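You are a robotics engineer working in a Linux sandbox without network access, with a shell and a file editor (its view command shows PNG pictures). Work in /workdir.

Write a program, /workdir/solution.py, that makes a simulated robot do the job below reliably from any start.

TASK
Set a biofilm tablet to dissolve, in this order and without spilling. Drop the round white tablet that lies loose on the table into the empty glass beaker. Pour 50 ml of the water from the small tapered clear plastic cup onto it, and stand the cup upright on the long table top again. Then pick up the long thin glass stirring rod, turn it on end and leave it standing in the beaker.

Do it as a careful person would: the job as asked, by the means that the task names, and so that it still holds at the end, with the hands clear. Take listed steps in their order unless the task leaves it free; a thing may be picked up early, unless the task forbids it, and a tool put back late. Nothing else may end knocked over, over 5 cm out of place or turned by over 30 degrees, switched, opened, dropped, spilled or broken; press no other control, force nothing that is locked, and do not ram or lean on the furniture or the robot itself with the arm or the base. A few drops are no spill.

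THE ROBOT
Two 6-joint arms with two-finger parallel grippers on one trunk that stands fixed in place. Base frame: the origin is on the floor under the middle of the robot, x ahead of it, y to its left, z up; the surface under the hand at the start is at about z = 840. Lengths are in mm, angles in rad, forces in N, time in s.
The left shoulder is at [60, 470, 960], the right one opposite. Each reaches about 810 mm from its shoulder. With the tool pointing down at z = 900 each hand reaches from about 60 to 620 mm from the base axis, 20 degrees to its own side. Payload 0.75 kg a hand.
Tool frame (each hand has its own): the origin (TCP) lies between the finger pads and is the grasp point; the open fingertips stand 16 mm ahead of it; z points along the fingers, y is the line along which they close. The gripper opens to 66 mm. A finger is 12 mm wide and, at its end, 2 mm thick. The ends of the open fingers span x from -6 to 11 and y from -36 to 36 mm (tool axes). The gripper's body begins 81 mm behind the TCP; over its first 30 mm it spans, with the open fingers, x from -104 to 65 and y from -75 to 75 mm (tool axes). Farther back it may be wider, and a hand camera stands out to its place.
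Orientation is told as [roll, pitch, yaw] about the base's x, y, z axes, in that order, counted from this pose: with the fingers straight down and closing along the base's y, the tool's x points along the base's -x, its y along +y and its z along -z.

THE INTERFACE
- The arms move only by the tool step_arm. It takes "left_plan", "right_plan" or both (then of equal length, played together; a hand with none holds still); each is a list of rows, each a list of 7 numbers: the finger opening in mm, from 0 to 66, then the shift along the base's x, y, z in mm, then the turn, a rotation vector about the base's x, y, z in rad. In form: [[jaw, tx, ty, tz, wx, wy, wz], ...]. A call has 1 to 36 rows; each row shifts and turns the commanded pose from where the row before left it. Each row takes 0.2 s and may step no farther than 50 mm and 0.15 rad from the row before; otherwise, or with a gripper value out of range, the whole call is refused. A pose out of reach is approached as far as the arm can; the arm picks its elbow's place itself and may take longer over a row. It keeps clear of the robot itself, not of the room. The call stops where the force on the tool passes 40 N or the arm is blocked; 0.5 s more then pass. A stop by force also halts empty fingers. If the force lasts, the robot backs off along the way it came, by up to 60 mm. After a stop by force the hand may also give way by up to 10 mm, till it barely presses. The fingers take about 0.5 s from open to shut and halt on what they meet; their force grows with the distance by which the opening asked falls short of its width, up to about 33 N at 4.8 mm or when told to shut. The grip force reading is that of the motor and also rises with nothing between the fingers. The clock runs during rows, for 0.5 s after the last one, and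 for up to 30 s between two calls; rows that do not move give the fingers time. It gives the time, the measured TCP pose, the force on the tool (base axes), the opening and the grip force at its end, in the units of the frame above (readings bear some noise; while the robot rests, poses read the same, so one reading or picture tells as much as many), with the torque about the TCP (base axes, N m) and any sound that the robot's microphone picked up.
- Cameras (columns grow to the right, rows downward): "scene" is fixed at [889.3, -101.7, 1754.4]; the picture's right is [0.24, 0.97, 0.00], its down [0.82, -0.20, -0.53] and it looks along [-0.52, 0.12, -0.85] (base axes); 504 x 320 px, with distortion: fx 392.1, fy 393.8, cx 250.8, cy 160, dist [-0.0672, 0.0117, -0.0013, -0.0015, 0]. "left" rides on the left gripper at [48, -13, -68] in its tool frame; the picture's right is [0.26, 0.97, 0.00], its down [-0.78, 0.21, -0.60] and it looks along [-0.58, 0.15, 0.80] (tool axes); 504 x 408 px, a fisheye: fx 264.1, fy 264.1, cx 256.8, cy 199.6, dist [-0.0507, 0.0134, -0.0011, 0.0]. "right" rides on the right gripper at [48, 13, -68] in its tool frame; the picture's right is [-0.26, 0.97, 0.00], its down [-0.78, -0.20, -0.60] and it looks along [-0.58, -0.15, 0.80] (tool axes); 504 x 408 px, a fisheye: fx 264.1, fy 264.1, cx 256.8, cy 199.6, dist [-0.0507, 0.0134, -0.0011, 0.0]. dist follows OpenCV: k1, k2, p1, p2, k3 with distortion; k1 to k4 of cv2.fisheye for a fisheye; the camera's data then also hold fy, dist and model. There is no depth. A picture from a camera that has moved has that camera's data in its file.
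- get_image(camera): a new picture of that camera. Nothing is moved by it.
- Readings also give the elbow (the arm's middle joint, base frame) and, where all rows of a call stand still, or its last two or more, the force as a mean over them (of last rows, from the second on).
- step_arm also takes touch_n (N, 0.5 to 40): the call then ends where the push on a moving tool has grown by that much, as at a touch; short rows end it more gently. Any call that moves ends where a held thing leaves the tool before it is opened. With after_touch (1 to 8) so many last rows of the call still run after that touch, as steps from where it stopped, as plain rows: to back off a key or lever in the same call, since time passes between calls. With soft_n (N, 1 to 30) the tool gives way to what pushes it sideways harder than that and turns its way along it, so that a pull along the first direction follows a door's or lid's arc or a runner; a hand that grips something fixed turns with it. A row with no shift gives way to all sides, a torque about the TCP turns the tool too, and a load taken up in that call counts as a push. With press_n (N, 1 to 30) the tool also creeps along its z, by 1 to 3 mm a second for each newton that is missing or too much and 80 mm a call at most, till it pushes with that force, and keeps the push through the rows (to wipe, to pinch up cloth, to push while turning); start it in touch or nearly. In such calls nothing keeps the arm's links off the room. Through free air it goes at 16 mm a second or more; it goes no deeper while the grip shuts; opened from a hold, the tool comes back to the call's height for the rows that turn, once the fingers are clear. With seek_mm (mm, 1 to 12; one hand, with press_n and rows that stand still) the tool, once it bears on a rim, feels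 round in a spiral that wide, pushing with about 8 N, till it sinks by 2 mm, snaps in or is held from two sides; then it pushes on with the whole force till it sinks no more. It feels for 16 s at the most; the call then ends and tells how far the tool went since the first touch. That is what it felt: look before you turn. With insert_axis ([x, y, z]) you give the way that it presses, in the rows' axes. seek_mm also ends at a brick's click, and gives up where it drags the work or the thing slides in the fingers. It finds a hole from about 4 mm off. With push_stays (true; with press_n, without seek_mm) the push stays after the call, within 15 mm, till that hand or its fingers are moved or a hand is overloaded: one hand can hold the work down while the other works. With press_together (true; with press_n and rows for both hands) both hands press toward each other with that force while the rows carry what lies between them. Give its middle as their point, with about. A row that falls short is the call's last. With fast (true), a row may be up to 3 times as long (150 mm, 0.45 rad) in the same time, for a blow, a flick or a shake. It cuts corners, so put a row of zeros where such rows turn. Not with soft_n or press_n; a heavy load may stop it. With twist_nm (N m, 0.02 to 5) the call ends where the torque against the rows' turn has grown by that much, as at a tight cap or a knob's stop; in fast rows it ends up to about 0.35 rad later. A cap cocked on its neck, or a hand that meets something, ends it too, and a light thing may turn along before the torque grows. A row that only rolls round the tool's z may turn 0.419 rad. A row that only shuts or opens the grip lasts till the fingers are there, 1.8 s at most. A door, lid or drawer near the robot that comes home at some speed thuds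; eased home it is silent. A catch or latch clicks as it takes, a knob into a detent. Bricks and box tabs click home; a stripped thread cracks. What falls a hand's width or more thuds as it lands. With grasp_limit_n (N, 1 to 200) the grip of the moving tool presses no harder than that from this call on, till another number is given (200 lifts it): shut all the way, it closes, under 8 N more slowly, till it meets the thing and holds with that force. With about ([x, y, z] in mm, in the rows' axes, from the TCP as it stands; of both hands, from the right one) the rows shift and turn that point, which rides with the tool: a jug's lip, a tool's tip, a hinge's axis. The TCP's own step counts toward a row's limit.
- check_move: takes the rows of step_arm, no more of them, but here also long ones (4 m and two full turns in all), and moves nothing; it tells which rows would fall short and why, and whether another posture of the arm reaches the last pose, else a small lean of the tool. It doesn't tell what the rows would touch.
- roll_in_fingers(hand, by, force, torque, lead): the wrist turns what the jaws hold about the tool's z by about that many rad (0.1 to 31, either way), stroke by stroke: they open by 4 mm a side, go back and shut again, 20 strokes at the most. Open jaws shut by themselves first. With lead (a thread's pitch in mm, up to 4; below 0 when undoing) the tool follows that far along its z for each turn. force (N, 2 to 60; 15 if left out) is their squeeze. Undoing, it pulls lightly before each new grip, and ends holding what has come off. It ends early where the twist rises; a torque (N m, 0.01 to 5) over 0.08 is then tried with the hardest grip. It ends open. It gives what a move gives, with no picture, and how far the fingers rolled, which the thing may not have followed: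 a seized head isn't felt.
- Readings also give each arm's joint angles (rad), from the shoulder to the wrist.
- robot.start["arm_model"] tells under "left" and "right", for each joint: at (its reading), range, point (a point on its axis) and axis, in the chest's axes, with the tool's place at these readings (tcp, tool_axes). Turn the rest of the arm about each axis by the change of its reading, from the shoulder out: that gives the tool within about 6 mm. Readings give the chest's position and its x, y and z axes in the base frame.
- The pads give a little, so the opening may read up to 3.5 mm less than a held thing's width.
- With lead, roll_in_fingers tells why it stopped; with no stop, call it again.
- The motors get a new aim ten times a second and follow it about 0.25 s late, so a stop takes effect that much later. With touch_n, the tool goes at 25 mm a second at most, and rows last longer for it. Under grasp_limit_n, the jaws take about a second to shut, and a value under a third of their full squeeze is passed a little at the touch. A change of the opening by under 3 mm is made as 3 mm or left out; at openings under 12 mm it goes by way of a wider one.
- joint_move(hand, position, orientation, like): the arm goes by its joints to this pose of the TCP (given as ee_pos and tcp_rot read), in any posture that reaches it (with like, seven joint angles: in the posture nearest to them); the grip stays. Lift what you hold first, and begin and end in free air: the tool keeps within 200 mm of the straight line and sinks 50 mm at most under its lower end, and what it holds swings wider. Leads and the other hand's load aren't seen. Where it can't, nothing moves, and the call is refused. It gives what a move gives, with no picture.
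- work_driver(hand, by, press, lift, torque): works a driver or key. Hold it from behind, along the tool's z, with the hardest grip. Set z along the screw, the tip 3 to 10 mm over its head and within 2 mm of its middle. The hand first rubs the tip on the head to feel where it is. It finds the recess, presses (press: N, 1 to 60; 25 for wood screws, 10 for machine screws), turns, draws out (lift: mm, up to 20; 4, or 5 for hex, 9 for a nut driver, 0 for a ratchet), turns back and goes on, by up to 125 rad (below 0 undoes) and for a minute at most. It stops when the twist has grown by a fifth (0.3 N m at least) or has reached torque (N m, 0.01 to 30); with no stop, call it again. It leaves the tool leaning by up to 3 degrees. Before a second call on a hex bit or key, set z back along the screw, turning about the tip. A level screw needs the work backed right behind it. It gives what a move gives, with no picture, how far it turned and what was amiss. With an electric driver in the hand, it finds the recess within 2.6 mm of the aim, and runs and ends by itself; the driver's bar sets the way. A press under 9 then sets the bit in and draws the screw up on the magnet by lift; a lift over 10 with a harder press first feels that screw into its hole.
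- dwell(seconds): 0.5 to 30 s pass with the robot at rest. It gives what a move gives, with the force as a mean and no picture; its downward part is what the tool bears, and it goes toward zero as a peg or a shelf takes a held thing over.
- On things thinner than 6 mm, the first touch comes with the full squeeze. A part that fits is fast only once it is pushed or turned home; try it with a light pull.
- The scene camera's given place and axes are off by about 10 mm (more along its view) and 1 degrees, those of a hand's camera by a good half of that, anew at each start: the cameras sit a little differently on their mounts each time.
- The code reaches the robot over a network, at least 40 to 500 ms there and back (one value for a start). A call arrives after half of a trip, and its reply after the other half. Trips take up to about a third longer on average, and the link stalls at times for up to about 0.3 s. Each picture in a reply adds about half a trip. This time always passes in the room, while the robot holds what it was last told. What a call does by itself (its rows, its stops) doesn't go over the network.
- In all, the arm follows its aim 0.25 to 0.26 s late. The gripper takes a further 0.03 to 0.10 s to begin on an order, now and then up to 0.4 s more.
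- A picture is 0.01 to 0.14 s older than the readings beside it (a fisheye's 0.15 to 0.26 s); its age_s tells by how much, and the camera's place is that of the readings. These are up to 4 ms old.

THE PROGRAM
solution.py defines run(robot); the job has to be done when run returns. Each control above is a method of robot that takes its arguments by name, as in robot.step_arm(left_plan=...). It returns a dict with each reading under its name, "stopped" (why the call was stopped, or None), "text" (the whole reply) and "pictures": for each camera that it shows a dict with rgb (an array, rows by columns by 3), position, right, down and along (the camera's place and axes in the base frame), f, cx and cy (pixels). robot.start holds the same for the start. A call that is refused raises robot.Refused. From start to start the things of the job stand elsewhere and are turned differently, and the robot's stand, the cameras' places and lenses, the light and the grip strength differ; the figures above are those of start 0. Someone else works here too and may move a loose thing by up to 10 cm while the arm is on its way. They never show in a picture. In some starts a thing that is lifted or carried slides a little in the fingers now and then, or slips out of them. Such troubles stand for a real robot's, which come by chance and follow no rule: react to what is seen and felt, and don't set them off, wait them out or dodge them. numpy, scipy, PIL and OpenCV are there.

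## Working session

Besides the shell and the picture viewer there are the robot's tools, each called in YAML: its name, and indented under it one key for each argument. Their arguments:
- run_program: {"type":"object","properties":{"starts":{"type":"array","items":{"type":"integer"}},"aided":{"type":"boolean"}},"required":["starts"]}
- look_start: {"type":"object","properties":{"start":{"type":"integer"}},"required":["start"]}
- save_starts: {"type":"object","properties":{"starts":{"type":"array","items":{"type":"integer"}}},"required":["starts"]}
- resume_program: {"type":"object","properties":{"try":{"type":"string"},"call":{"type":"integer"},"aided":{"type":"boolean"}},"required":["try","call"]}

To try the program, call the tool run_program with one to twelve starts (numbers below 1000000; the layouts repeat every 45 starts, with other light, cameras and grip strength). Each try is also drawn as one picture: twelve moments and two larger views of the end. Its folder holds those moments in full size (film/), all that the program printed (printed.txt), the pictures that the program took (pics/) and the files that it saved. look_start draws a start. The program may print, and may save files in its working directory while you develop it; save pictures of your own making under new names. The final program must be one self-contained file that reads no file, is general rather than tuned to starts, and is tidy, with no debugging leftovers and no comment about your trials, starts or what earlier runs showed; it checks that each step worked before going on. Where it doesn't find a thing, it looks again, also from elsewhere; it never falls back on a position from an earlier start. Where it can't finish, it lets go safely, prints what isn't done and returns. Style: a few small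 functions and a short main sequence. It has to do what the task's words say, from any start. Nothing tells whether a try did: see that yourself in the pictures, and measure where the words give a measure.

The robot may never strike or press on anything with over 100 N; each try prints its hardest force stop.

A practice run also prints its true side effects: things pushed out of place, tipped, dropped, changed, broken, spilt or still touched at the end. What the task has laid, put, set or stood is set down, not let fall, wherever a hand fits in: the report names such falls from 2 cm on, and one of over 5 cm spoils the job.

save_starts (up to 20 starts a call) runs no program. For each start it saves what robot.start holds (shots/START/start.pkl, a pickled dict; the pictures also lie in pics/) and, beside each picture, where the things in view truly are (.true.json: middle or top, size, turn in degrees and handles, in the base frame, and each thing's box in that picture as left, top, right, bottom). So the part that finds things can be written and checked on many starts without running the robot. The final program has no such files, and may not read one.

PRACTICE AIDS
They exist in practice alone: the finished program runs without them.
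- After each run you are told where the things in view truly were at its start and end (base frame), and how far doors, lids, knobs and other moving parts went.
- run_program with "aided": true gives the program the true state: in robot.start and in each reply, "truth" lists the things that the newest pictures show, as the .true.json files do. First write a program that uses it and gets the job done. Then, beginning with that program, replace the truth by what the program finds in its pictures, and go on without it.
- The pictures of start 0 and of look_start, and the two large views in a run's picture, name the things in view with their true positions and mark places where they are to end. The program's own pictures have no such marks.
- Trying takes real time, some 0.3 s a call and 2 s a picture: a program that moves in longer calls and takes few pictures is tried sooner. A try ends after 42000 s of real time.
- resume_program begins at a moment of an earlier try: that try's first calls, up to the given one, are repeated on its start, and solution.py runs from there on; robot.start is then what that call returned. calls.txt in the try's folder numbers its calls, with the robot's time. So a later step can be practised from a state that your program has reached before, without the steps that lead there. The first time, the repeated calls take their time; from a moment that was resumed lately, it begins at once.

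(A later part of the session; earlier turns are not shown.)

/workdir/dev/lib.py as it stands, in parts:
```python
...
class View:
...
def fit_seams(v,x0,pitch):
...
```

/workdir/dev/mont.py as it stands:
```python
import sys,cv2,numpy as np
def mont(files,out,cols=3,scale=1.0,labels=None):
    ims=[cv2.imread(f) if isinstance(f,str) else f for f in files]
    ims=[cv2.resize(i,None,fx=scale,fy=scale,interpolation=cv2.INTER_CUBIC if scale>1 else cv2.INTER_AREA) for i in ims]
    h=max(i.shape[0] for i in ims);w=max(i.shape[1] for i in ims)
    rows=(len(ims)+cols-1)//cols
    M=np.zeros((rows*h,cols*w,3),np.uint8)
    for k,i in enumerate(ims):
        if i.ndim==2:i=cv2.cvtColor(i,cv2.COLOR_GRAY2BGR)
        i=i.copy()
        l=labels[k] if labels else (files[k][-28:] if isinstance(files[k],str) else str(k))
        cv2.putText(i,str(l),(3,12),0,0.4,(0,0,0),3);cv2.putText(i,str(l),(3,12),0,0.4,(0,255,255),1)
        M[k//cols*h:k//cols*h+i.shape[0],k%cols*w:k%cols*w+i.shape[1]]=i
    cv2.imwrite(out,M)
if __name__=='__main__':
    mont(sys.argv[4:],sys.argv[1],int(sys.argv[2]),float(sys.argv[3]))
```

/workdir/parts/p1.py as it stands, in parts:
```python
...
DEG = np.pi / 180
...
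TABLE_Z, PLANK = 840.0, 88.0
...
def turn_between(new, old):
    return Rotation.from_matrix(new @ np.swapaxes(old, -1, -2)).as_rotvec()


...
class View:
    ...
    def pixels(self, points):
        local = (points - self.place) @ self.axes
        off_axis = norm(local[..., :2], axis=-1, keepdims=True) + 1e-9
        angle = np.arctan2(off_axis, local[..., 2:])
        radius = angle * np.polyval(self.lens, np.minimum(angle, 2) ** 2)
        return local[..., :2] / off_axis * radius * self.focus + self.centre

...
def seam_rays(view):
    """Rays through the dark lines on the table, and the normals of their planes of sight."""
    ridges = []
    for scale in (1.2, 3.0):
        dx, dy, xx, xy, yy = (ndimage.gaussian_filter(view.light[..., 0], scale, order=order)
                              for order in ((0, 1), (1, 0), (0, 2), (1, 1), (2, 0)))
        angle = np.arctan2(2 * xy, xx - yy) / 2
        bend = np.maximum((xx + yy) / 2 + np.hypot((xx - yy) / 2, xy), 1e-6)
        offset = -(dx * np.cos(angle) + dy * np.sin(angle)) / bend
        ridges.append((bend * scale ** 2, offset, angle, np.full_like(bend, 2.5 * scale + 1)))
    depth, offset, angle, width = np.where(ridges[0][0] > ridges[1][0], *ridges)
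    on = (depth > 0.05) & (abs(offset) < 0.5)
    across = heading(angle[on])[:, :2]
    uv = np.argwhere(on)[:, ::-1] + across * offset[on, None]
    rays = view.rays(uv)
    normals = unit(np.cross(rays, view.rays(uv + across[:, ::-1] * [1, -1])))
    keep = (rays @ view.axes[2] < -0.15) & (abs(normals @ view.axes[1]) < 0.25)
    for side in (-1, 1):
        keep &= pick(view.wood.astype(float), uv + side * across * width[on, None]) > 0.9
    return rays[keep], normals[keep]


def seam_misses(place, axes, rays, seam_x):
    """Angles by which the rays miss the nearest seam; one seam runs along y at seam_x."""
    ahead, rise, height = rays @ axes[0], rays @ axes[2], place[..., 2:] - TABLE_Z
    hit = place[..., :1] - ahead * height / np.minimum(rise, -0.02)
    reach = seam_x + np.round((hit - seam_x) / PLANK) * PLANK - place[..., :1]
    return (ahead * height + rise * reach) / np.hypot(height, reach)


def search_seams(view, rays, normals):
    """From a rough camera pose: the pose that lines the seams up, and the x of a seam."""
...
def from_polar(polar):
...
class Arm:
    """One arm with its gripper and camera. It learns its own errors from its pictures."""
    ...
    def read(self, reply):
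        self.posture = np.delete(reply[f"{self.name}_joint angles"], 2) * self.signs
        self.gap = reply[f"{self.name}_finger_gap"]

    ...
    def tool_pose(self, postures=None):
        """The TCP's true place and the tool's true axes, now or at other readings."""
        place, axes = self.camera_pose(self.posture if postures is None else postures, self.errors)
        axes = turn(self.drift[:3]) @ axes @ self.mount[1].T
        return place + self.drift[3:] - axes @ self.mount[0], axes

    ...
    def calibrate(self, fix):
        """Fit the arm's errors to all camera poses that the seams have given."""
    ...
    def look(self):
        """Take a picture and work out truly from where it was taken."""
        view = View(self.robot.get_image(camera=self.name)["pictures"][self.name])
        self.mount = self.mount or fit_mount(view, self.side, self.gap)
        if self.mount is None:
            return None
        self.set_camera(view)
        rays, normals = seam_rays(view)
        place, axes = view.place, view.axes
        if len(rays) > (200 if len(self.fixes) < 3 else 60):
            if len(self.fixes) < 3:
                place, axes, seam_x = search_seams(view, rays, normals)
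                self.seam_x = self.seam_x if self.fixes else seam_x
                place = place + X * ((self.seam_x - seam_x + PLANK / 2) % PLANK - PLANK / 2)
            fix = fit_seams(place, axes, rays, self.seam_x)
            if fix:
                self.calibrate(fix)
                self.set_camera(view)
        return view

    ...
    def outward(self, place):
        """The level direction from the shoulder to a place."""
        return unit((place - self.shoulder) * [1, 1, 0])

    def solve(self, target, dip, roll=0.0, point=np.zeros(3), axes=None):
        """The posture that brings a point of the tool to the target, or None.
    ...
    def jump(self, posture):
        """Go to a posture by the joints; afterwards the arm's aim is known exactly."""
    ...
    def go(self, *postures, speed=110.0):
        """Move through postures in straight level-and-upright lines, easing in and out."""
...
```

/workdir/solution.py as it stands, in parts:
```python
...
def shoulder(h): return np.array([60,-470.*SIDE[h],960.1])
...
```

```bash
cd /workdir; python3 - <<'E'
s=open('parts/p1.py').read()
s=s.replace("""    keep = (rays @ view.axes[2] < -0.15) & (abs(normals @ view.axes[1]) < 0.25)
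""","""    keep = (rays @ view.axes[2] < -0.15) & (abs(normals @ view.axes[1]) < 0.25)
    keep &= view.place[0] + rays @ view.axes[0] * (TABLE_Z - view.place[2]) / (rays @ view.axes[2]) < 950
""")
s=s.replace("""            if fix:
                self.calibrate(fix)""","""            if fix and (len(self.fixes) < 4 or norm(fix[0] - view.place) < 15):
                self.calibrate(fix)""")
open('parts/p1.py','w').write(s)
E
cat > dev/hook.py <<'E'


# DEV HOOK
import pickle as _pk, sys as _sys, os as _os
np.set_printoptions(suppress=True,precision=1,linewidth=200)
_look=Arm.look; _read=Arm.read; _n=[0]; _T=[0.0]; TRUTH={}
def _note(reply):
    for t in reply.get('truth',[]) or []:
        TRUTH[t['name'].split()[-1]]=t
def _read2(self,reply):
    _read(self,reply); _T[0]=reply['time_s']; self.force=np.array(reply[self.name+'_wrist_force'])
    if reply.get('stopped') or 'out of reach' in reply.get('text',''):
        print('   !!',_T[0],self.name,reply.get('stopped'),[l for l in reply['text'].split('\n') if 'reach' in l],self.posture/DEG,self.force)
    for l in reply.get('text','').split('\n'):
        if 'sound' in l or 'heard' in l or 'thud' in l: print('   ~~',_T[0],l)
class _Spy:
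    def __init__(s,r): s.r=r
    def get_image(s,**k):
        g=s.r.get_image(**k); _note(g); s.pic=g['pictures'][k['camera']]; return g
def _look2(self,*a,**k):
    r=self.robot; spy=self.robot=_Spy(r); nf=len(self.fixes)
    try: v=_look(self,*a,**k)
    finally: self.robot=r
    if v is None: return v
    f=_sys._getframe(1); tag=[]
    while f and len(tag)<3: tag.append(f.f_code.co_name); f=f.f_back
    pic=dict(spy.pic); pic['rgb']=cv2.imencode('.png',np.asarray(pic['rgb']))[1]
    _os.makedirs('views',exist_ok=True); v.n=_n[0]
    _pk.dump(dict(pic=pic,place=v.place,axes=v.axes,tool=self.tool_pose(),hand=self.name,gap=self.gap,posture=self.posture,aim=self.aim,tag=tag,t=_T[0],truth=dict(TRUTH),fixed=len(self.fixes)>nf,drift=self.drift,errors=self.errors,mount=self.mount,seam_x=self.seam_x),open('views/%03d.pkl'%_n[0],'wb')); _n[0]+=1
    return v
Arm.look=_look2; Arm.read=_read2
E
cat > parts/survey.py <<'E'


# Waist (inward), radius, height, dip and roll of the looks over an arm's half of the table.
HOME = (5, 270, 1120, 90, 0)
SURVEY = [(10, 270, 1110, 90, 10), (55, 440, 1090, 90, 55), (45, 600, 1070, 72, 20),
          (20, 450, 1100, 85, -40), (38, 420, 1030, 55, -55), (30, 380, 1020, 50, 60)]


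def stance(arm, waist, radius, height, dip, roll):
    return from_polar([arm.side * waist * DEG, radius, height - arm.shoulder[2], 0, dip * DEG, arm.side * roll * DEG])
E
cat > dev/explore.py <<'E'

def run(robot):
    _note(robot.start)
    arms=[Arm(robot,n) for n in('left','right')]
    for a in arms: a.jump(stance(a,*HOME))
    for a in arms:
        for s in SURVEY: a.go(stance(a,*s),speed=160); a.look()
        a.go(stance(a,*HOME),speed=160)
    def near(n): 
        c=np.array(TRUTH[n]['centre']); c[2]=TABLE_Z
        return c,min(arms,key=lambda a:norm(a.shoulder-c))
    def at(a,p,dip):
        for d in range(dip,20,-5):
            q=a.solve(p,d*DEG)
            if q is not None: break
        a.go(q,speed=140); e=a.posture-q; print(a.name[0],np.round(a.tool_pose()[0]-p),end=' '); a.look()
    for n,L in [('cup',[(-30,150,70),(-60,110,55),(-55,80,50),(-55,150,50)]),('beaker',[(-30,170,65)]),('tablet',[(0,150,80)]),('rod',[(0,150,85)])]:
        c,a=near(n)
        for b,h,d in L: at(a,c+b*a.outward(c)+h*Z,d)
        a.go(stance(a,*HOME),speed=160)
    print()
    for a in arms: print(a.name,len(a.fixes),a.mount[0],a.errors[12:])
E
cat parts/p1.py parts/survey.py dev/hook.py dev/explore.py > solution.py
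```

```text
(no output)
```

run_program:
  starts: [3,5,8,14,16,20,28,35]
  aided: true

```text
start 3: the program ran to its end; ended at 117 s after 46 calls; force stops 0; side effects: none; picture: runs/009_start3/film.png
truly, at the start (base frame, mm): pool tablet middle [274.0, 26.0, 850.0], turned 13.0 degrees; lab beaker middle [514.0, 68.0, 887.0], turned 75.0 degrees; dosing cup middle [509.0, 223.0, 874.0], turned -6.0 degrees; patio table top [590.0, -250.0, 840.0], turned -90.0 degrees; stirring rod middle [314.0, -252.0, 843.0], turned -130.0 degrees; sample cell middle [439.0, -330.0, 872.0], turned -90.0 degrees; sample cell middle [451.0, -368.0, 872.0], turned -90.0 degrees; sample cell middle [463.0, -406.0, 872.0], turned -90.0 degrees
truly, at the end (base frame, mm): pool tablet middle [274.0, 26.0, 850.0], turned 13.0 degrees; lab beaker middle [514.0, 68.0, 887.0], turned 75.0 degrees; dosing cup middle [509.0, 223.0, 874.0], turned -6.0 degrees; patio table top [590.0, -250.0, 840.0], turned -90.0 degrees; stirring rod middle [314.0, -252.0, 843.0], turned -130.0 degrees; sample cell middle [463.0, -406.0, 872.0], turned -90.0 degrees; sample cell middle [451.0, -368.0, 872.0], turned -90.0 degrees; sample cell middle [439.0, -330.0, 872.0], turned -90.0 degrees; grout brush middle [314.0, -659.0, 848.0], turned -90.0 degrees; biofilm spray trigger middle [560.0, -823.0, 1065.0], turned to -0.0 degrees (shut 0.0, open 20.0)
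truly, parts that move: biofilm spray trigger turns from 0 (shut) to 20 (open) degrees: -0 at the start, -0 to -0 on the way, -0 at the end; power key slides from 0 (shut) to 2 (open) mm: -0 at the start, -0 to -0 on the way, -0 at the end; zero key slides from 0 (shut) to 2 (open) mm: -0 at the start, -0 to -0 on the way, -0 at the end; read key slides from 0 (shut) to 2 (open) mm: -0 at the start, -0 to -0 on the way, -0 at the end
l [ 0. -1.  1.] l [-1.  1. -2.] l [ 0. -1.  1.] l [0. 1. 0.] l [ 2. -0. -1.] l [ 1. -2. -1.] r [ 2. -0.  2.] 
left 12 [ 50.1 -13.9 -70.5] [ 0.1  0.4  0.1  0.2 -6.3]
right 7 [ 41.3   9.  -62.4] [-0.4  0.8 -0.4 -1.3 -8.4]

start 5: the program ran to its end; ended at 103 s after 46 calls; force stops 0; side effects: none; picture: runs/009_start5/film.png
truly, at the start (base frame, mm): pool tablet middle [342.0, 122.0, 850.0], turned 34.0 degrees; lab beaker middle [483.0, 162.0, 887.0], turned 27.0 degrees; dosing cup middle [543.0, 318.0, 874.0], turned -117.0 degrees; patio table top [590.0, -250.0, 840.0], turned -90.0 degrees; stirring rod middle [380.0, -113.0, 843.0], turned -125.0 degrees; sample cell middle [550.0, -278.0, 872.0], turned -90.0 degrees
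truly, at the end (base frame, mm): pool tablet middle [342.0, 122.0, 850.0], turned 34.0 degrees; lab beaker middle [483.0, 162.0, 887.0], turned 27.0 degrees; dosing cup middle [543.0, 318.0, 874.0], turned -117.0 degrees; patio table top [590.0, -250.0, 840.0], turned -90.0 degrees; stirring rod middle [380.0, -113.0, 843.0], turned -125.0 degrees; grout brush middle [314.0, -659.0, 848.0], turned -90.0 degrees; sample cell middle [574.0, -354.0, 872.0], turned -90.0 degrees; sample cell middle [562.0, -316.0, 872.0], turned -90.0 degrees; sample cell middle [550.0, -278.0, 872.0], turned -90.0 degrees; power key middle [560.0, -682.0, 878.0], slid to -0.0 (shut 0.0, open 2.0)
truly, parts that move: power key slides from 0 (shut) to 2 (open) mm: -0 at the start, -0 to -0 on the way, -0 at the end; zero key slides from 0 (shut) to 2 (open) mm: -0 at the start, -0 to -0 on the way, -0 at the end; read key slides from 0 (shut) to 2 (open) mm: -0 at the start, -0 to -0 on the way, -0 at the end; biofilm spray trigger turns from 0 (shut) to 20 (open) degrees: -0 at the start, -0 to -0 on the way, -0 at the end
l [ 1. -2. -0.] l [1. 1. 0.] l [-1. -0.  0.] l [0. 0. 0.] l [ 1. -1.  3.] l [ 2. -1.  3.] r [2. 2. 0.] 
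left 12 [ 42.3 -10.7 -60.5] [-0.7 -1.5  0.4 -4.5 -3.6]
right 7 [ 43.4   9.7 -59.1] [-0.3  1.2  0.  -8.8 -7. ]

start 8: the program ran to its end; ended at 109 s after 46 calls; force stops 0; side effects: none; picture: runs/009_start8/film.png
truly, at the start (base frame, mm): pool tablet middle [481.0, -28.0, 850.0], turned -92.0 degrees; lab beaker middle [559.0, -109.0, 887.0], turned -83.0 degrees; dosing cup middle [461.0, 64.0, 874.0], turned 51.0 degrees; patio table top [590.0, -300.0, 840.0], turned -90.0 degrees; stirring rod middle [345.0, -227.0, 843.0], turned -47.0 degrees; cleaning cloth middle [703.0, 483.0, 843.0], its own corners [[610.0, 580.0, 843.0], [605.0, 396.0, 843.0], [790.0, 389.0, 843.0], [796.0, 573.0, 843.0]], 100% lying open; sample cell middle [550.0, -428.0, 872.0], turned -90.0 degrees
truly, at the end (base frame, mm): pool tablet middle [481.0, -28.0, 850.0], turned -92.0 degrees; lab beaker middle [559.0, -109.0, 887.0], turned -83.0 degrees; dosing cup middle [461.0, 64.0, 874.0], turned 51.0 degrees; patio table top [590.0, -300.0, 840.0], turned -90.0 degrees; stirring rod middle [345.0, -227.0, 843.0], turned -47.0 degrees; sample cell middle [550.0, -428.0, 872.0], turned -90.0 degrees; sample cell middle [562.0, -466.0, 872.0], turned -90.0 degrees; sample cell middle [574.0, -504.0, 872.0], turned -90.0 degrees; grout brush middle [314.0, -709.0, 848.0], turned -90.0 degrees
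truly, parts that move: power key slides from 0 (shut) to 2 (open) mm: -0 at the start, -0 to -0 on the way, -0 at the end
l [ 1.  0. -1.] l [-1. -1.  0.] l [-0. -1.  1.] l [ 0.  2. -0.] r [-0.  1. -1.] r [ 0.  1. -1.] r [-1.  0.  0.] 
left 10 [ 47.8 -18.2 -84. ] [-0.9 -0.7  0.4  0.7 -8.3]
right 9 [ 38.   15.4 -63.3] [-0.5  1.3 -0.5 -3.  -8.1]

start 14: the program ran to its end; ended at 117 s after 46 calls; force stops 0; side effects: none; picture: runs/009_start14/film.png
truly, at the start (base frame, mm): pool tablet middle [344.0, 463.0, 850.0], turned -76.0 degrees; lab beaker middle [442.0, 100.0, 887.0], turned -1.0 degrees; dosing cup middle [397.0, 282.0, 874.0], turned 178.0 degrees; patio table top [590.0, -250.0, 840.0], turned -90.0 degrees; stirring rod middle [384.0, -51.0, 843.0], turned -127.0 degrees; grout brush middle [314.0, -659.0, 848.0], turned -90.0 degrees; power key middle [560.0, -682.0, 878.0], slid to -0.0 (shut 0.0, open 2.0)
truly, at the end (base frame, mm): pool tablet middle [344.0, 463.0, 850.0], turned -76.0 degrees; lab beaker middle [442.0, 100.0, 887.0], turned -1.0 degrees; dosing cup middle [397.0, 282.0, 874.0], turned 178.0 degrees; patio table top [590.0, -250.0, 840.0], turned -90.0 degrees; stirring rod middle [384.0, -51.0, 843.0], turned -127.0 degrees; grout brush middle [314.0, -659.0, 848.0], turned -90.0 degrees; sample cell middle [574.0, -229.0, 872.0], turned -90.0 degrees; sample cell middle [562.0, -191.0, 872.0], turned -90.0 degrees; sample cell middle [550.0, -153.0, 872.0], turned -90.0 degrees
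truly, parts that move: power key slides from 0 (shut) to 2 (open) mm: -0 at the start, -0 to -0 on the way, -0 at the end; biofilm spray trigger turns from 0 (shut) to 20 (open) degrees: -0 at the start, -0 to -0 on the way, -0 at the end
l [ 2. -1.  1.] l [-1.  1.  1.] l [ 0. -0.  3.] l [1. 1. 0.] l [-0. -0. -0.] l [1. 2. 2.] r [ 1. -1. -1.] 
left 12 [ 45.7 -10.1 -68.7] [-1.  -0.3  0.7 -6.2 -6.1]
right 7 [ 53.   15.1 -67.1] [-0.2  0.1 -0.3  5.6 -9. ]

start 16: the program ran to its end; ended at 110 s after 46 calls; force stops 0; side effects: none; picture: runs/009_start16/film.png
truly, at the start (base frame, mm): pool tablet middle [387.0, 185.0, 850.0], turned -89.0 degrees; lab beaker middle [488.0, 62.0, 887.0], turned -43.0 degrees; dosing cup middle [507.0, 277.0, 874.0], turned -2.0 degrees; patio table top [590.0, -250.0, 840.0], turned -90.0 degrees; stirring rod middle [390.0, -23.0, 843.0], turned 92.0 degrees; sample cell middle [550.0, -271.0, 872.0], turned -90.0 degrees
truly, at the end (base frame, mm): pool tablet middle [387.0, 185.0, 850.0], turned -89.0 degrees; lab beaker middle [488.0, 62.0, 887.0], turned -43.0 degrees; dosing cup middle [507.0, 277.0, 874.0], turned -2.0 degrees; patio table top [590.0, -250.0, 840.0], turned -90.0 degrees; stirring rod middle [390.0, -23.0, 843.0], turned 92.0 degrees; grout brush middle [314.0, -659.0, 848.0], turned -90.0 degrees; sample cell middle [574.0, -347.0, 872.0], turned -90.0 degrees; sample cell middle [562.0, -309.0, 872.0], turned -90.0 degrees; sample cell middle [550.0, -271.0, 872.0], turned -90.0 degrees; biofilm spray trigger middle [560.0, -823.0, 1065.0], turned to -0.0 degrees (shut 0.0, open 20.0)
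truly, parts that move: biofilm spray trigger turns from 0 (shut) to 20 (open) degrees: -0 at the start, -0 to -0 on the way, -0 at the end; power key slides from 0 (shut) to 2 (open) mm: -0 at the start, -0 to -0 on the way, -0 at the end; zero key slides from 0 (shut) to 2 (open) mm: -0 at the start, -0 to -0 on the way, -0 at the end; read key slides from 0 (shut) to 2 (open) mm: -0 at the start, -0 to -0 on the way, -0 at the end
l [0. 1. 1.] l [-1. -1.  1.] l [-0. -0.  1.] l [-1.  0. -1.] l [-1.  1.  0.] l [ 2. -1.  0.] r [-0. -0. -2.] 
left 12 [ 39.6 -11.6 -59.3] [-0.7 -0.7  0.3  1.9 -3.5]
right 7 [ 43.2  13.5 -65.7] [ 0.2  0.  -0.1 -2.5 -8.2]

start 20: the program ran to its end; ended at 100 s after 46 calls; force stops 0; side effects: none; picture: runs/009_start20/film.png
truly, at the start (base frame, mm): pool tablet middle [324.0, 49.0, 850.0], turned 30.0 degrees; lab beaker middle [367.0, -52.0, 887.0], turned -150.0 degrees; dosing cup middle [479.0, 161.0, 874.0], turned -24.0 degrees; patio table top [590.0, -300.0, 840.0], turned -90.0 degrees; stirring rod middle [371.0, -305.0, 843.0], turned -152.0 degrees; sample cell middle [515.0, -380.0, 872.0], turned -90.0 degrees; cleaning cloth middle [703.0, 483.0, 843.0], its own corners [[610.0, 580.0, 843.0], [604.0, 396.0, 843.0], [790.0, 389.0, 843.0], [795.0, 573.0, 843.0]], 100% lying open; sample cell middle [527.0, -418.0, 872.0], turned -90.0 degrees
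truly, at the end (base frame, mm): pool tablet middle [324.0, 49.0, 850.0], turned 30.0 degrees; lab beaker middle [367.0, -52.0, 887.0], turned -150.0 degrees; dosing cup middle [479.0, 161.0, 874.0], turned -24.0 degrees; patio table top [590.0, -300.0, 840.0], turned -90.0 degrees; stirring rod middle [371.0, -305.0, 843.0], turned -152.0 degrees; sample cell middle [515.0, -380.0, 872.0], turned -90.0 degrees; sample cell middle [527.0, -418.0, 872.0], turned -90.0 degrees; sample cell middle [539.0, -456.0, 872.0], turned -90.0 degrees; grout brush middle [314.0, -709.0, 848.0], turned -90.0 degrees
truly, parts that move: power key slides from 0 (shut) to 2 (open) mm: -0 at the start, -0 to -0 on the way, -0 at the end
l [ 0. -2. -1.] l [ 0.  1. -0.] l [2. 0. 3.] l [-1. -1.  0.] r [ 0.  1. -0.] l [ 1.  1. -1.] r [0. 2. 2.] 
left 11 [ 50.5 -10.  -74.4] [-1.   0.1  0.4  3.4 -4.5]
right 8 [ 39.7   9.3 -63. ] [ 0.3  0.3 -0.3 -3.8 -7.4]

start 28: the program ran to its end; ended at 100 s after 46 calls; force stops 0; side effects: none; picture: runs/009_start28/film.png
truly, at the start (base frame, mm): pool tablet middle [400.0, 122.0, 850.0], turned 121.0 degrees; lab beaker middle [508.0, 62.0, 887.0], turned 68.0 degrees; dosing cup middle [461.0, 246.0, 874.0], turned 22.0 degrees; patio table top [590.0, -350.0, 840.0], turned -90.0 degrees; stirring rod middle [382.0, -114.0, 843.0], turned 154.0 degrees; sample cell middle [550.0, -317.0, 872.0], turned -90.0 degrees; sample cell middle [562.0, -355.0, 872.0], turned -90.0 degrees; sample cell middle [574.0, -393.0, 872.0], turned -90.0 degrees
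truly, at the end (base frame, mm): pool tablet middle [400.0, 122.0, 850.0], turned 121.0 degrees; lab beaker middle [508.0, 62.0, 887.0], turned 68.0 degrees; dosing cup middle [461.0, 246.0, 874.0], turned 22.0 degrees; patio table top [590.0, -350.0, 840.0], turned -90.0 degrees; stirring rod middle [382.0, -114.0, 843.0], turned 154.0 degrees; sample cell middle [562.0, -355.0, 872.0], turned -90.0 degrees; sample cell middle [574.0, -393.0, 872.0], turned -90.0 degrees; sample cell middle [550.0, -317.0, 872.0], turned -90.0 degrees; grout brush middle [314.0, -759.0, 848.0], turned -90.0 degrees
l [-1.  0. -1.] l [-0. -0.  1.] l [1. 0. 1.] l [-1. -0.  2.] l [-0. -1.  1.] l [-0.  0.  2.] r [1. 2. 1.] 
left 12 [ 42.4 -18.3 -74.6] [-0.  -0.2  0.8 -3.1 -5.7]
right 7 [ 46.5  13.5 -64.3] [-0.  -0.1 -0.4  2.3 -8.5]

start 35: the program ran to its end; ended at 114 s after 46 calls; force stops 0; side effects: none; picture: runs/009_start35/film.png
truly, at the start (base frame, mm): pool tablet middle [429.0, 42.0, 850.0], turned 40.0 degrees; lab beaker middle [602.0, -39.0, 887.0], turned -177.0 degrees; dosing cup middle [404.0, 153.0, 874.0], turned -39.0 degrees; patio table top [590.0, -250.0, 840.0], turned -90.0 degrees; stirring rod middle [487.0, -148.0, 843.0], turned 10.0 degrees; sample cell middle [550.0, -422.0, 872.0], turned -90.0 degrees
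truly, at the end (base frame, mm): pool tablet middle [429.0, 42.0, 850.0], turned 40.0 degrees; lab beaker middle [602.0, -39.0, 887.0], turned -177.0 degrees; dosing cup middle [404.0, 153.0, 874.0], turned -39.0 degrees; patio table top [590.0, -250.0, 840.0], turned -90.0 degrees; stirring rod middle [487.0, -148.0, 843.0], turned 10.0 degrees; grout brush middle [314.0, -659.0, 848.0], turned -90.0 degrees; sample cell middle [550.0, -422.0, 872.0], turned -90.0 degrees; sample cell middle [562.0, -460.0, 872.0], turned -90.0 degrees; sample cell middle [574.0, -498.0, 872.0], turned -90.0 degrees; read key middle [560.0, -738.0, 878.0], slid to -0.0 (shut 0.0, open 2.0); turbidity meter middle [610.0, -710.0, 858.0], turned -90.0 degrees
truly, parts that move: power key slides from 0 (shut) to 2 (open) mm: -0 at the start, -0 to -0 on the way, -0 at the end; zero key slides from 0 (shut) to 2 (open) mm: -0 at the start, -0 to -0 on the way, -0 at the end; read key slides from 0 (shut) to 2 (open) mm: -0 at the start, -0 to -0 on the way, -0 at the end; biofilm spray trigger turns from 0 (shut) to 20 (open) degrees: -0 at the start, -0 to -0 on the way, -0 at the end
l [-0.  1.  2.] l [-1.  0.  4.] l [ 0. -0.  2.] l [-1.  2.  1.] r [ -9.  -9. -30.] l [-1.  1. -1.] r [ -7.  -6. -33.] 
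left 11 [ 48.7  -7.8 -65. ] [-1.2 -0.1  0.8 -2.6 -5.8]
right 5 [ 47.1  11.1 -76.2] [ 0.7  1.   0.   4.6 -7. ]
```

```bash
cd /workdir; cat > dev/dv.py <<'E'
import sys,os,glob,pickle,time
sys.path[:0]=['/workdir/dev']
from mont import mont
for _f in ('p1','p2','p3'):
    if os.path.exists(f'/workdir/parts/{_f}.py'): exec(compile(open(f'/workdir/parts/{_f}.py').read(),f'/workdir/parts/{_f}.py','exec'))
np.set_printoptions(suppress=True,precision=1,linewidth=200)
def load(f):
    d=pickle.load(open(f,'rb')); d['pic']['rgb']=cv2.imdecode(d['pic']['rgb'],1); v=View(d['pic']); v.place,v.axes=d['place'],d['axes']; v.d=d; v.f=f; v.hand=d['hand']; v.tag=d['tag']
    v.T={k:np.array(t['centre']) for k,t in d['truth'].items() if 'centre' in t}; return v
def views(run): return [load(f) for f in sorted(glob.glob(f'/workdir/runs/{run}/views/*.pkl'))]
def runs(pat): return sorted(os.path.basename(p) for p in glob.glob(f'/workdir/runs/{pat}'))
def bgr(v): return np.ascontiguousarray(v.rgb[...,::-1].astype(np.uint8))
def crop(v,P,half,zoom=2,curves=(),flip=True):
    c=np.round(v.pixels(np.asarray(P,float))).astype(int); im=cv2.getRectSubPix(bgr(v),(2*half+1,2*half+1),(float(c[0]),float(c[1])))
    im=cv2.resize(im,None,fx=zoom,fy=zoom,interpolation=cv2.INTER_CUBIC)
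    for k,C in enumerate(curves):
        for u in (v.pixels(C)-c+half+.5)*zoom-.5: cv2.circle(im,(int(round(u[0])),int(round(u[1]))),1,[(0,255,0),(255,255,0),(0,255,255),(255,0,255)][k%4],-1)
    return np.ascontiguousarray(im[::-1,::-1]) if flip else im
E
cat > /tmp/a.py <<'E'
exec(open('/workdir/dev/dv.py').read())
for v in views('009_start35'):
    if v.hand=='right':
        r,n=seam_rays(v); print(v.f[-7:],v.d['fixed'],len(r),v.d['drift'][3:],v.d['errors'][:6]/DEG,v.d['errors'][15:],round(v.d['seam_x']),np.median(abs(seam_misses(v.place,v.axes,r,v.d['seam_x'])))*264)
ims=[];lab=[]
for r in runs('009*'):
    V=views(r)
    for i in (13,14): ims.append(crop(V[i],V[i].T['cup'],62,2.2)); lab.append(r[4:])
mont(ims,'v/a.png',6,1,lab)
E
python3 /tmp/a.py
```

```text
006.pkl True 1731 [ 0. -0.  0.] [ 2.9  0.6  0.9 -1.   1.8 -1.2] [4.9 0.1] -37 0.06257037038657923
007.pkl True 1616 [ 0.6  0.  -0. ] [ 0.7 -0.6  1.5 -1.1  2.4 -2.8] [10.7 -1.5] -37 0.0620800095123239
008.pkl True 1241 [-1.6 -0.  -4.3] [ 0.7  0.7 -1.1 -2.4  2.4 -3.1] [-5.6 -1.2] -37 0.18448781479784496
009.pkl True 1758 [-2.2  0.   9.3] [-0.1  0.9 -0.9 -1.2  2.7 -3.2] [-4.2 -3.1] -37 0.12113545830521681
010.pkl False 1318 [-2.2  0.   9.3] [-0.1  0.9 -0.9 -1.2  2.7 -3.2] [-4.2 -3.1] -37 20.150652236402674
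011.pkl False 1470 [-2.2  0.   9.3] [-0.1  0.9 -0.9 -1.2  2.7 -3.2] [-4.2 -3.1] -37 27.22423584441477
016.pkl False 681 [-2.2  0.   9.3] [-0.1  0.9 -0.9 -1.2  2.7 -3.2] [-4.2 -3.1] -37 21.999994696300448
018.pkl True 1374 [-0.6  0.   6.4] [ 0.2  0.3  0.4 -1.1  3.7 -3. ] [ 4.6 -7. ] -37 0.10228201684615264
```

View /workdir/v/a.png

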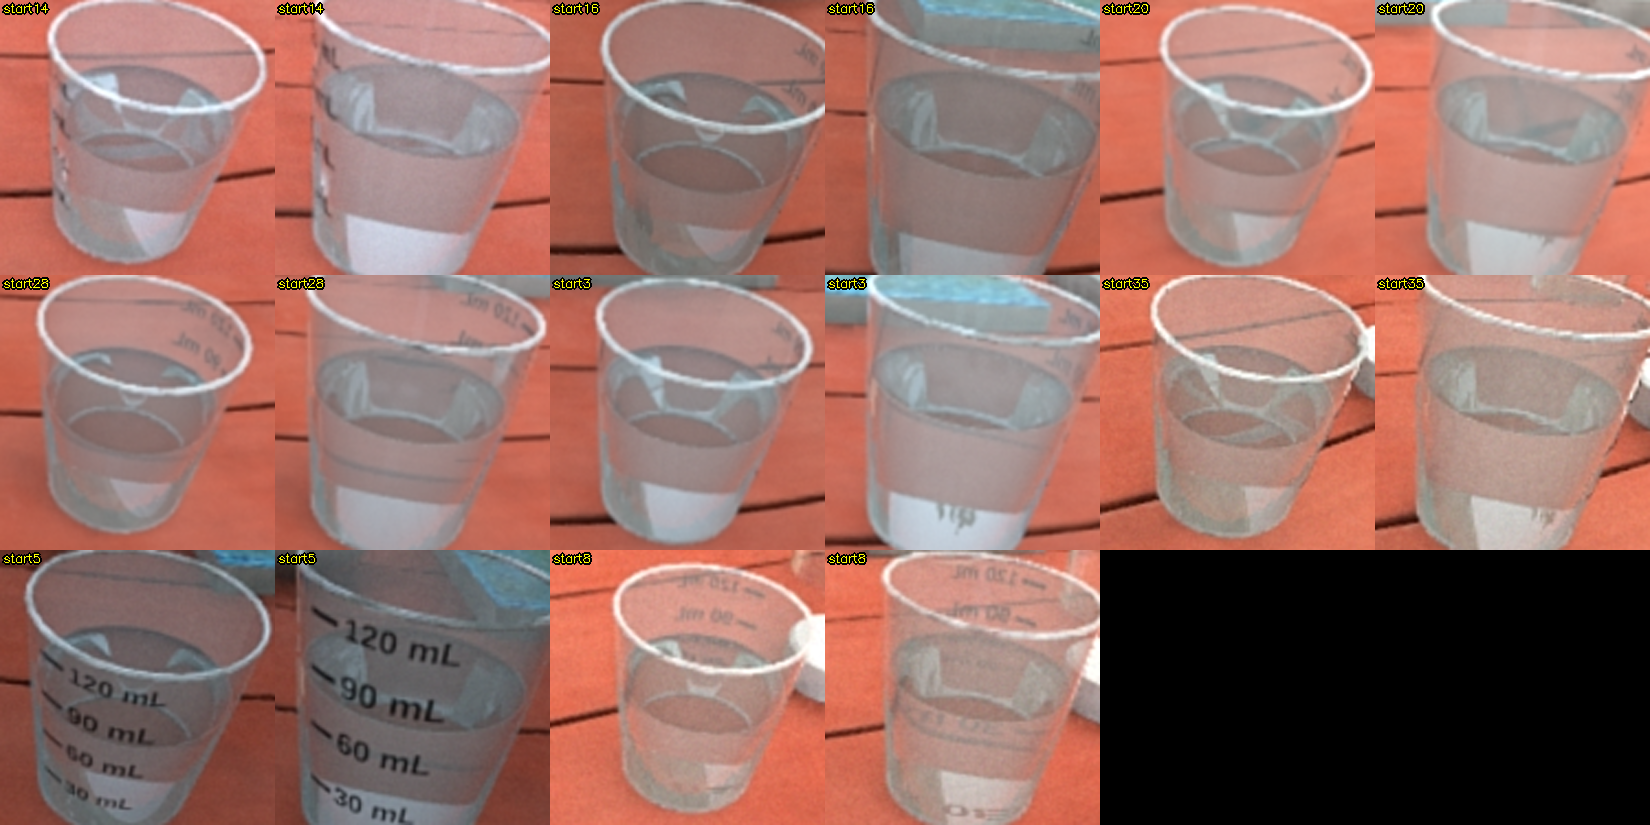

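```bash
cd /workdir; cat > /tmp/a.py <<'E'
exec(open('/workdir/dev/dv.py').read())
ims=[]
for v in views('009_start35'):
    if v.hand=='right':
        u=View(v.d['pic']); p0,a0=u.place,u.axes
        r,n=seam_rays(u); p,a,sx=search_seams(u,r,n); f=fit_seams(p,a,r,sx)
        print(v.f[-7:],v.d['posture']/DEG,(v.d['posture']-v.d['aim'])/DEG,'sx',round(sx%88,1),p-p0,turn_between(a,a0)/DEG,'|',f[0]-p0,turn_between(f[1],a0)/DEG,v.place-p0)
        ims.append(bgr(v))
mont(ims[:6],'v/a.png',3,.8)
E
python3 /tmp/a.py
```

```text
006.pkl [ 10.  -16.1  97.5   0.   98.5   9.8] [-0.1  1.5 -0.1  0.   0.3 -0.4] sx 49.1 [ 0.  0. -3.] [-3.4  3.5  3.8] | [-1.2  0.   1.3] [-1.7  3.5  4.2] [0.2 5.7 1.3]
007.pkl [ 54.8  17.4  60.6   0.2 101.8  54.9] [-0.4  0.3  0.6  0.2 -0.1 -0.3] sx 47.0 [0. 0. 0.] [-5.2  1.5  3.8] | [0.5 0.  1.2] [-3.8  1.5  4.2] [  4.  -10.8   1.2]
008.pkl [45.  47.  16.8  0.2 98.2 20.1] [ 0.1  1.6 -1.8  0.2  1.   0.3] sx 54.8 [  0.   0. -30.] [-8.7  7.4  3.8] | [ -2.    0.  -35.3] [-9.2  6.7  3.7] [ -8.8  -5.4 -37.7]
009.pkl [ 22.6  15.4  69.   -6.4  95.2 -37.7] [ 2.7  1.4  7.9 -6.4 -2.9  2.5] sx 51.4 [0. 0. 3.] [-2.3  3.   3.9] | [2.  0.  3.6] [-2.5  3.3  3.9] [ 1.7 -2.8  3.4]
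010.pkl [ 42.8  -8.  117.7 -16.   38.7 -38.3] [  4.7   2.3   5.4 -16.   -2.   16.9] sx 47.0 [0. 0. 3.] [-5.3  1.   3.5] | [-0.5  0.   1.6] [-5.3  0.8  3.4] [-11.8 -14.8   7.5]
011.pkl [ 25.7 -15.6 127.7  13.4  34.3  45.4] [ -4.1   3.9   2.4  13.4   2.4 -14.8] sx 57.9 [ 0.  0. -3.] [-4.2  2.   4.7] | [ 0.   0.  -6.3] [-4.   1.6  4.8] [-22.3  -9.8   0.5]
016.pkl [38.7 43.9 38.1 -1.4 57.2  7.9] [ 0.3  1.6  2.  -2.2  5.   1.9] sx 55.0 [ 0.  0. -6.] [-4.6  0.5  3.4] | [-1.2  0.  -3.8] [-5.2  0.5  3.1] [-18.6 -20.5 -24.2]
018.pkl [37.1 36.1 52.7 -0.5 87.5  5.6] [ 0.6  3.6  1.1 -2.   3.7  1.1] sx 48.8 [0. 0. 6.] [-3.1  2.5  4.3] | [-1.7  0.   5.4] [-3.4  2.2  4.2] [ 0.2 -8.1  5.3]
```

```bash
cd /workdir; python3 - <<'E'
s=open('dev/hook.py').read()
a=s.index("    if reply.get('stopped') or"); b=s.index("class _Spy")
s=s[:a]+"""    odd=[l for l in reply.get('text','').split('\\n') if l and not l.startswith(('time_s','left_','right_','chest','left joints allow','right joints allow'))]
    if _T[0] and (reply.get('stopped') or odd): print('   !!',_T[0],self.name,reply.get('stopped'),odd,self.posture/DEG,self.force)
"""+s[b:]
open('dev/hook.py','w').write(s)
E
cat > dev/explore2.py <<'E'

def run(robot):
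    arms=[Arm(robot,n) for n in('left','right')]
    for a in arms: a.jump(stance(a,*HOME))
    for a in arms:
        for s in SURVEY:
            a.go(stance(a,*s),speed=160); a.look(); print(_T[0],(a.posture-a.aim)/DEG,a.force)
        a.go(stance(a,*HOME),speed=160)
E
cat parts/p1.py parts/survey.py dev/hook.py dev/explore2.py > solution.py; sed -n 22,34p runs/009_start35/calls.txt | tr '\n' ';'; sed -n 14,22p runs/009_start35/calls.txt | tr '\n' ';'
```

```text
22 50.5 s step_arm;23 50.7 s get_image;24 54.0 s step_arm;25 54.2 s get_image;26 59.1 s step_arm;27 59.4 s get_image;28 63.5 s step_arm;29 68.0 s step_arm;30 68.3 s get_image;31 70.8 s step_arm;32 71.1 s get_image;33 73.4 s step_arm;34 73.6 s get_image;14 29.0 s get_image;15 33.5 s step_arm;16 35.6 s step_arm;17 35.9 s get_image;18 40.8 s step_arm;19 41.0 s get_image;20 44.6 s step_arm;21 44.8 s get_image;22 50.5 s step_arm;
```

run_program:
  starts: [35]

```text
start 35: the program ran to its end; ended at 64 s after 28 calls; force stops 0; side effects: none; picture: runs/010_start35/film.png
truly, at the start (base frame, mm): pool tablet middle [429.0, 42.0, 850.0], turned 40.0 degrees; lab beaker middle [602.0, -39.0, 887.0], turned -177.0 degrees; dosing cup middle [404.0, 153.0, 874.0], turned -39.0 degrees; patio table top [590.0, -250.0, 840.0], turned -90.0 degrees; stirring rod middle [487.0, -148.0, 843.0], turned 10.0 degrees; sample cell middle [550.0, -422.0, 872.0], turned -90.0 degrees
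truly, at the end (base frame, mm): pool tablet middle [429.0, 42.0, 850.0], turned 40.0 degrees; lab beaker middle [602.0, -39.0, 887.0], turned -177.0 degrees; dosing cup middle [404.0, 153.0, 874.0], turned -39.0 degrees; patio table top [590.0, -250.0, 840.0], turned -90.0 degrees; stirring rod middle [487.0, -148.0, 843.0], turned 10.0 degrees; grout brush middle [314.0, -659.0, 848.0], turned -90.0 degrees; sample cell middle [550.0, -422.0, 872.0], turned -90.0 degrees; sample cell middle [562.0, -460.0, 872.0], turned -90.0 degrees; sample cell middle [574.0, -498.0, 872.0], turned -90.0 degrees; read key middle [560.0, -738.0, 878.0], slid to -0.0 (shut 0.0, open 2.0); turbidity meter middle [610.0, -710.0, 858.0], turned -90.0 degrees
truly, parts that move: power key slides from 0 (shut) to 2 (open) mm: -0 at the start, -0 to -0 on the way, -0 at the end; zero key slides from 0 (shut) to 2 (open) mm: -0 at the start, -0 to -0 on the way, -0 at the end; read key slides from 0 (shut) to 2 (open) mm: -0 at the start, -0 to -0 on the way, -0 at the end; biofilm spray trigger turns from 0 (shut) to 20 (open) degrees: -0 at the start, -0 to -0 on the way, -0 at the end
6.0 [ 0.1  1.3 -0.1 -0.   0.2  0.4] [13.  -0.9 10.3]
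11.2 [ 0.1  0.3  0.6  0.1 -0.1  0.5] [-12.   17.8 -13.1]
15.0 [-0.  -0.2  2.  -0.  -0.5  0.1] [-17.5  15.5  -9. ]
19.8 [-0.1  2.1  0.1  0.1 -0.2 -0.2] [20.2 -9.1 10.4]
23.5 [ 0.1  1.8 -0.3  0.2  0.7 -0.2] [11.2 -8.6  4.5]
28.8 [-0.   1.3  0.1 -0.   0.3  0.4] [10.5 -7.9  4.8]
35.6 [-0.4  1.5 -0.2  0.2  0.4 -0.6] [12.   1.   8.4]
40.8 [-0.2  0.1  0.9  0.  -0.3 -0. ] [-10.6 -15.9  -9.6]
44.6 [ 0.2  1.4 -1.5  0.   0.9  0.4] [-11.7  -9.7  -5.9]
50.8 [ 2.5  1.6  7.7 -5.6 -3.8  2.6] [16.3  7.6  5. ]
54.4 [  4.1   3.    5.3 -14.6  -3.4  15.7] [11.4  9.7  1.2]
59.6 [ -3.2   4.5   2.3  11.1   0.8 -12.3] [9.4 6.9 0.1]
```

```bash
cd /workdir; cat > dev/explore2.py <<'E'

def run(robot):
    arms=[Arm(robot,n) for n in('left','right')]
    for a in arms: a.jump(stance(a,*HOME))
    a=arms[1]
    for s in SURVEY[:3]:
        a.go(stance(a,*s),speed=160); v=a.look(); print(_T[0],(a.posture-a.aim)/DEG,a.force,a.drift[3:])
    for i in range(2):
        a.read(robot.dwell(seconds=1)); v=a.look(); print('dwell',_T[0],a.posture/DEG,(a.posture-a.aim)/DEG,a.force,a.drift[3:])
    send=a.send
    def slow(aims,**k):
        for i in range(0,len(aims),3):
            send(aims[i:i+3]); print(_T[0],a.aim/DEG,(a.posture-a.aim)/DEG,a.force)
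        return True
    a.send=slow
    a.go(stance(a,*SURVEY[3]),speed=160)
E
cat parts/p1.py parts/survey.py dev/hook.py dev/explore2.py > solution.py
```

```text
(no output)
```

run_program:
  starts: [35]

```text
start 35: the program crashed; ended at 23 s after 15 calls; force stops 1, the hardest at 40 N; side effects: none; picture: runs/011_start35/film.png
truly, at the start (base frame, mm): pool tablet middle [429.0, 42.0, 850.0], turned 40.0 degrees; lab beaker middle [602.0, -39.0, 887.0], turned -177.0 degrees; dosing cup middle [404.0, 153.0, 874.0], turned -39.0 degrees; patio table top [590.0, -250.0, 840.0], turned -90.0 degrees; stirring rod middle [487.0, -148.0, 843.0], turned 10.0 degrees; sample cell middle [550.0, -422.0, 872.0], turned -90.0 degrees
truly, at the end (base frame, mm): pool tablet middle [429.0, 42.0, 850.0], turned 40.0 degrees; lab beaker middle [602.0, -39.0, 887.0], turned -177.0 degrees; dosing cup middle [404.0, 153.0, 874.0], turned -39.0 degrees; patio table top [590.0, -250.0, 840.0], turned -90.0 degrees; stirring rod middle [487.0, -148.0, 843.0], turned 10.0 degrees; concrete sample middle [750.0, -30.0, 852.0], turned -92.0 degrees; tile sample middle [750.0, -250.0, 849.0], turned -88.0 degrees; sample cell middle [550.0, -422.0, 872.0], turned -90.0 degrees; vinyl sample middle [750.0, 190.0, 849.0], turned -87.0 degrees; sample cell middle [562.0, -460.0, 872.0], turned -90.0 degrees
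truly, parts that move: zero key slides from 0 (shut) to 2 (open) mm: -0 at the start, -0 to -0 on the way, -0 at the end
6.0 [-0.2  1.5 -0.1  0.1  0.3 -0.4] [11.6  0.7  7.3] [ 0. -0. -0.]
11.3 [-0.1  0.1  1.  -0.2 -0.4 -0.2] [-10.4 -16.8 -11.5] [ 0.6  0.  -0. ]
15.6 [ 0.1  1.5 -0.5 -0.1  0.5  0. ] [-11.2 -10.8  -4.3] [-1.7 -0.  -3. ]
dwell 18.4 [45.  48.1 20.3 -0.3 97.9 19.9] [ 0.1  2.7  1.8 -0.3  0.7  0.1] [-10.  -11.  -13.9] [-2.1  0.   5.3]
dwell 20.5 [45.  48.1 20.3 -0.3 97.9 19.9] [ 0.1  2.7  1.8 -0.3  0.7  0.1] [-10.5 -11.4 -13.5] [-1.6 -0.   2.6]
   !! 22.0 right stopped in row 2 (right hand): the force on the tool passed its limit at 40 N (the readings are from after the stop); the commanded pose is now the measured one ['stops so far: 1, the hardest at 40 N', 'stopped in row 2 (right hand): the force on the tool passed its limit at 40 N (the readings are from after the stop); the commanded pose is now the measured one'] [44.8 47.4 20.3 -0.1 98.2 19.6] [-18.  -19.1  -9.3]
   !! 22.9 right None ['stops so far: 1, the hardest at 40 N'] [44.8 48.1 20.2 -0.1 97.9 19.6] [13.6 14.3  4.2]
22.9 [44.8 46.  19.9 -0.1 98.1 19.6] [ 0.   2.1  0.3  0.  -0.2  0. ] [13.6 14.3  4.2]
Traceback (most recent call last):
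  File "solution.py", line 505, in run
    a.go(stance(a,*SURVEY[3]),speed=160)
    ~~~~^^^^^^^^^^^^^^^^^^^^^^^^^^^^^^^^
  File "solution.py", line 438, in go
    if not self.follow([from_polar(row) for row in polar]):
           ~~~~~~~~~~~^^^^^^^^^^^^^^^^^^^^^^^^^^^^^^^^^^^^
  File "solution.py", line 419, in follow
    if not self.send(aims + [path[-1] - wanted]):
           ~~~~~~~~~^^^^^^^^^^^^^^^^^^^^^^^^^^^^
  File "solution.py", line 502, in slow
    send(aims[i:i+3]); print(_T[0],a.aim/DEG,(a.posture-a.aim)/DEG,a.force)
    ~~~~^^^^^^^^^^^^^
  File "solution.py", line 401, in send
    reply = self.robot.step_arm(**{f"{self.name}_plan": rows.tolist()}, **options)
Refused: row 1 steps farther than a row can; nothing moved
```

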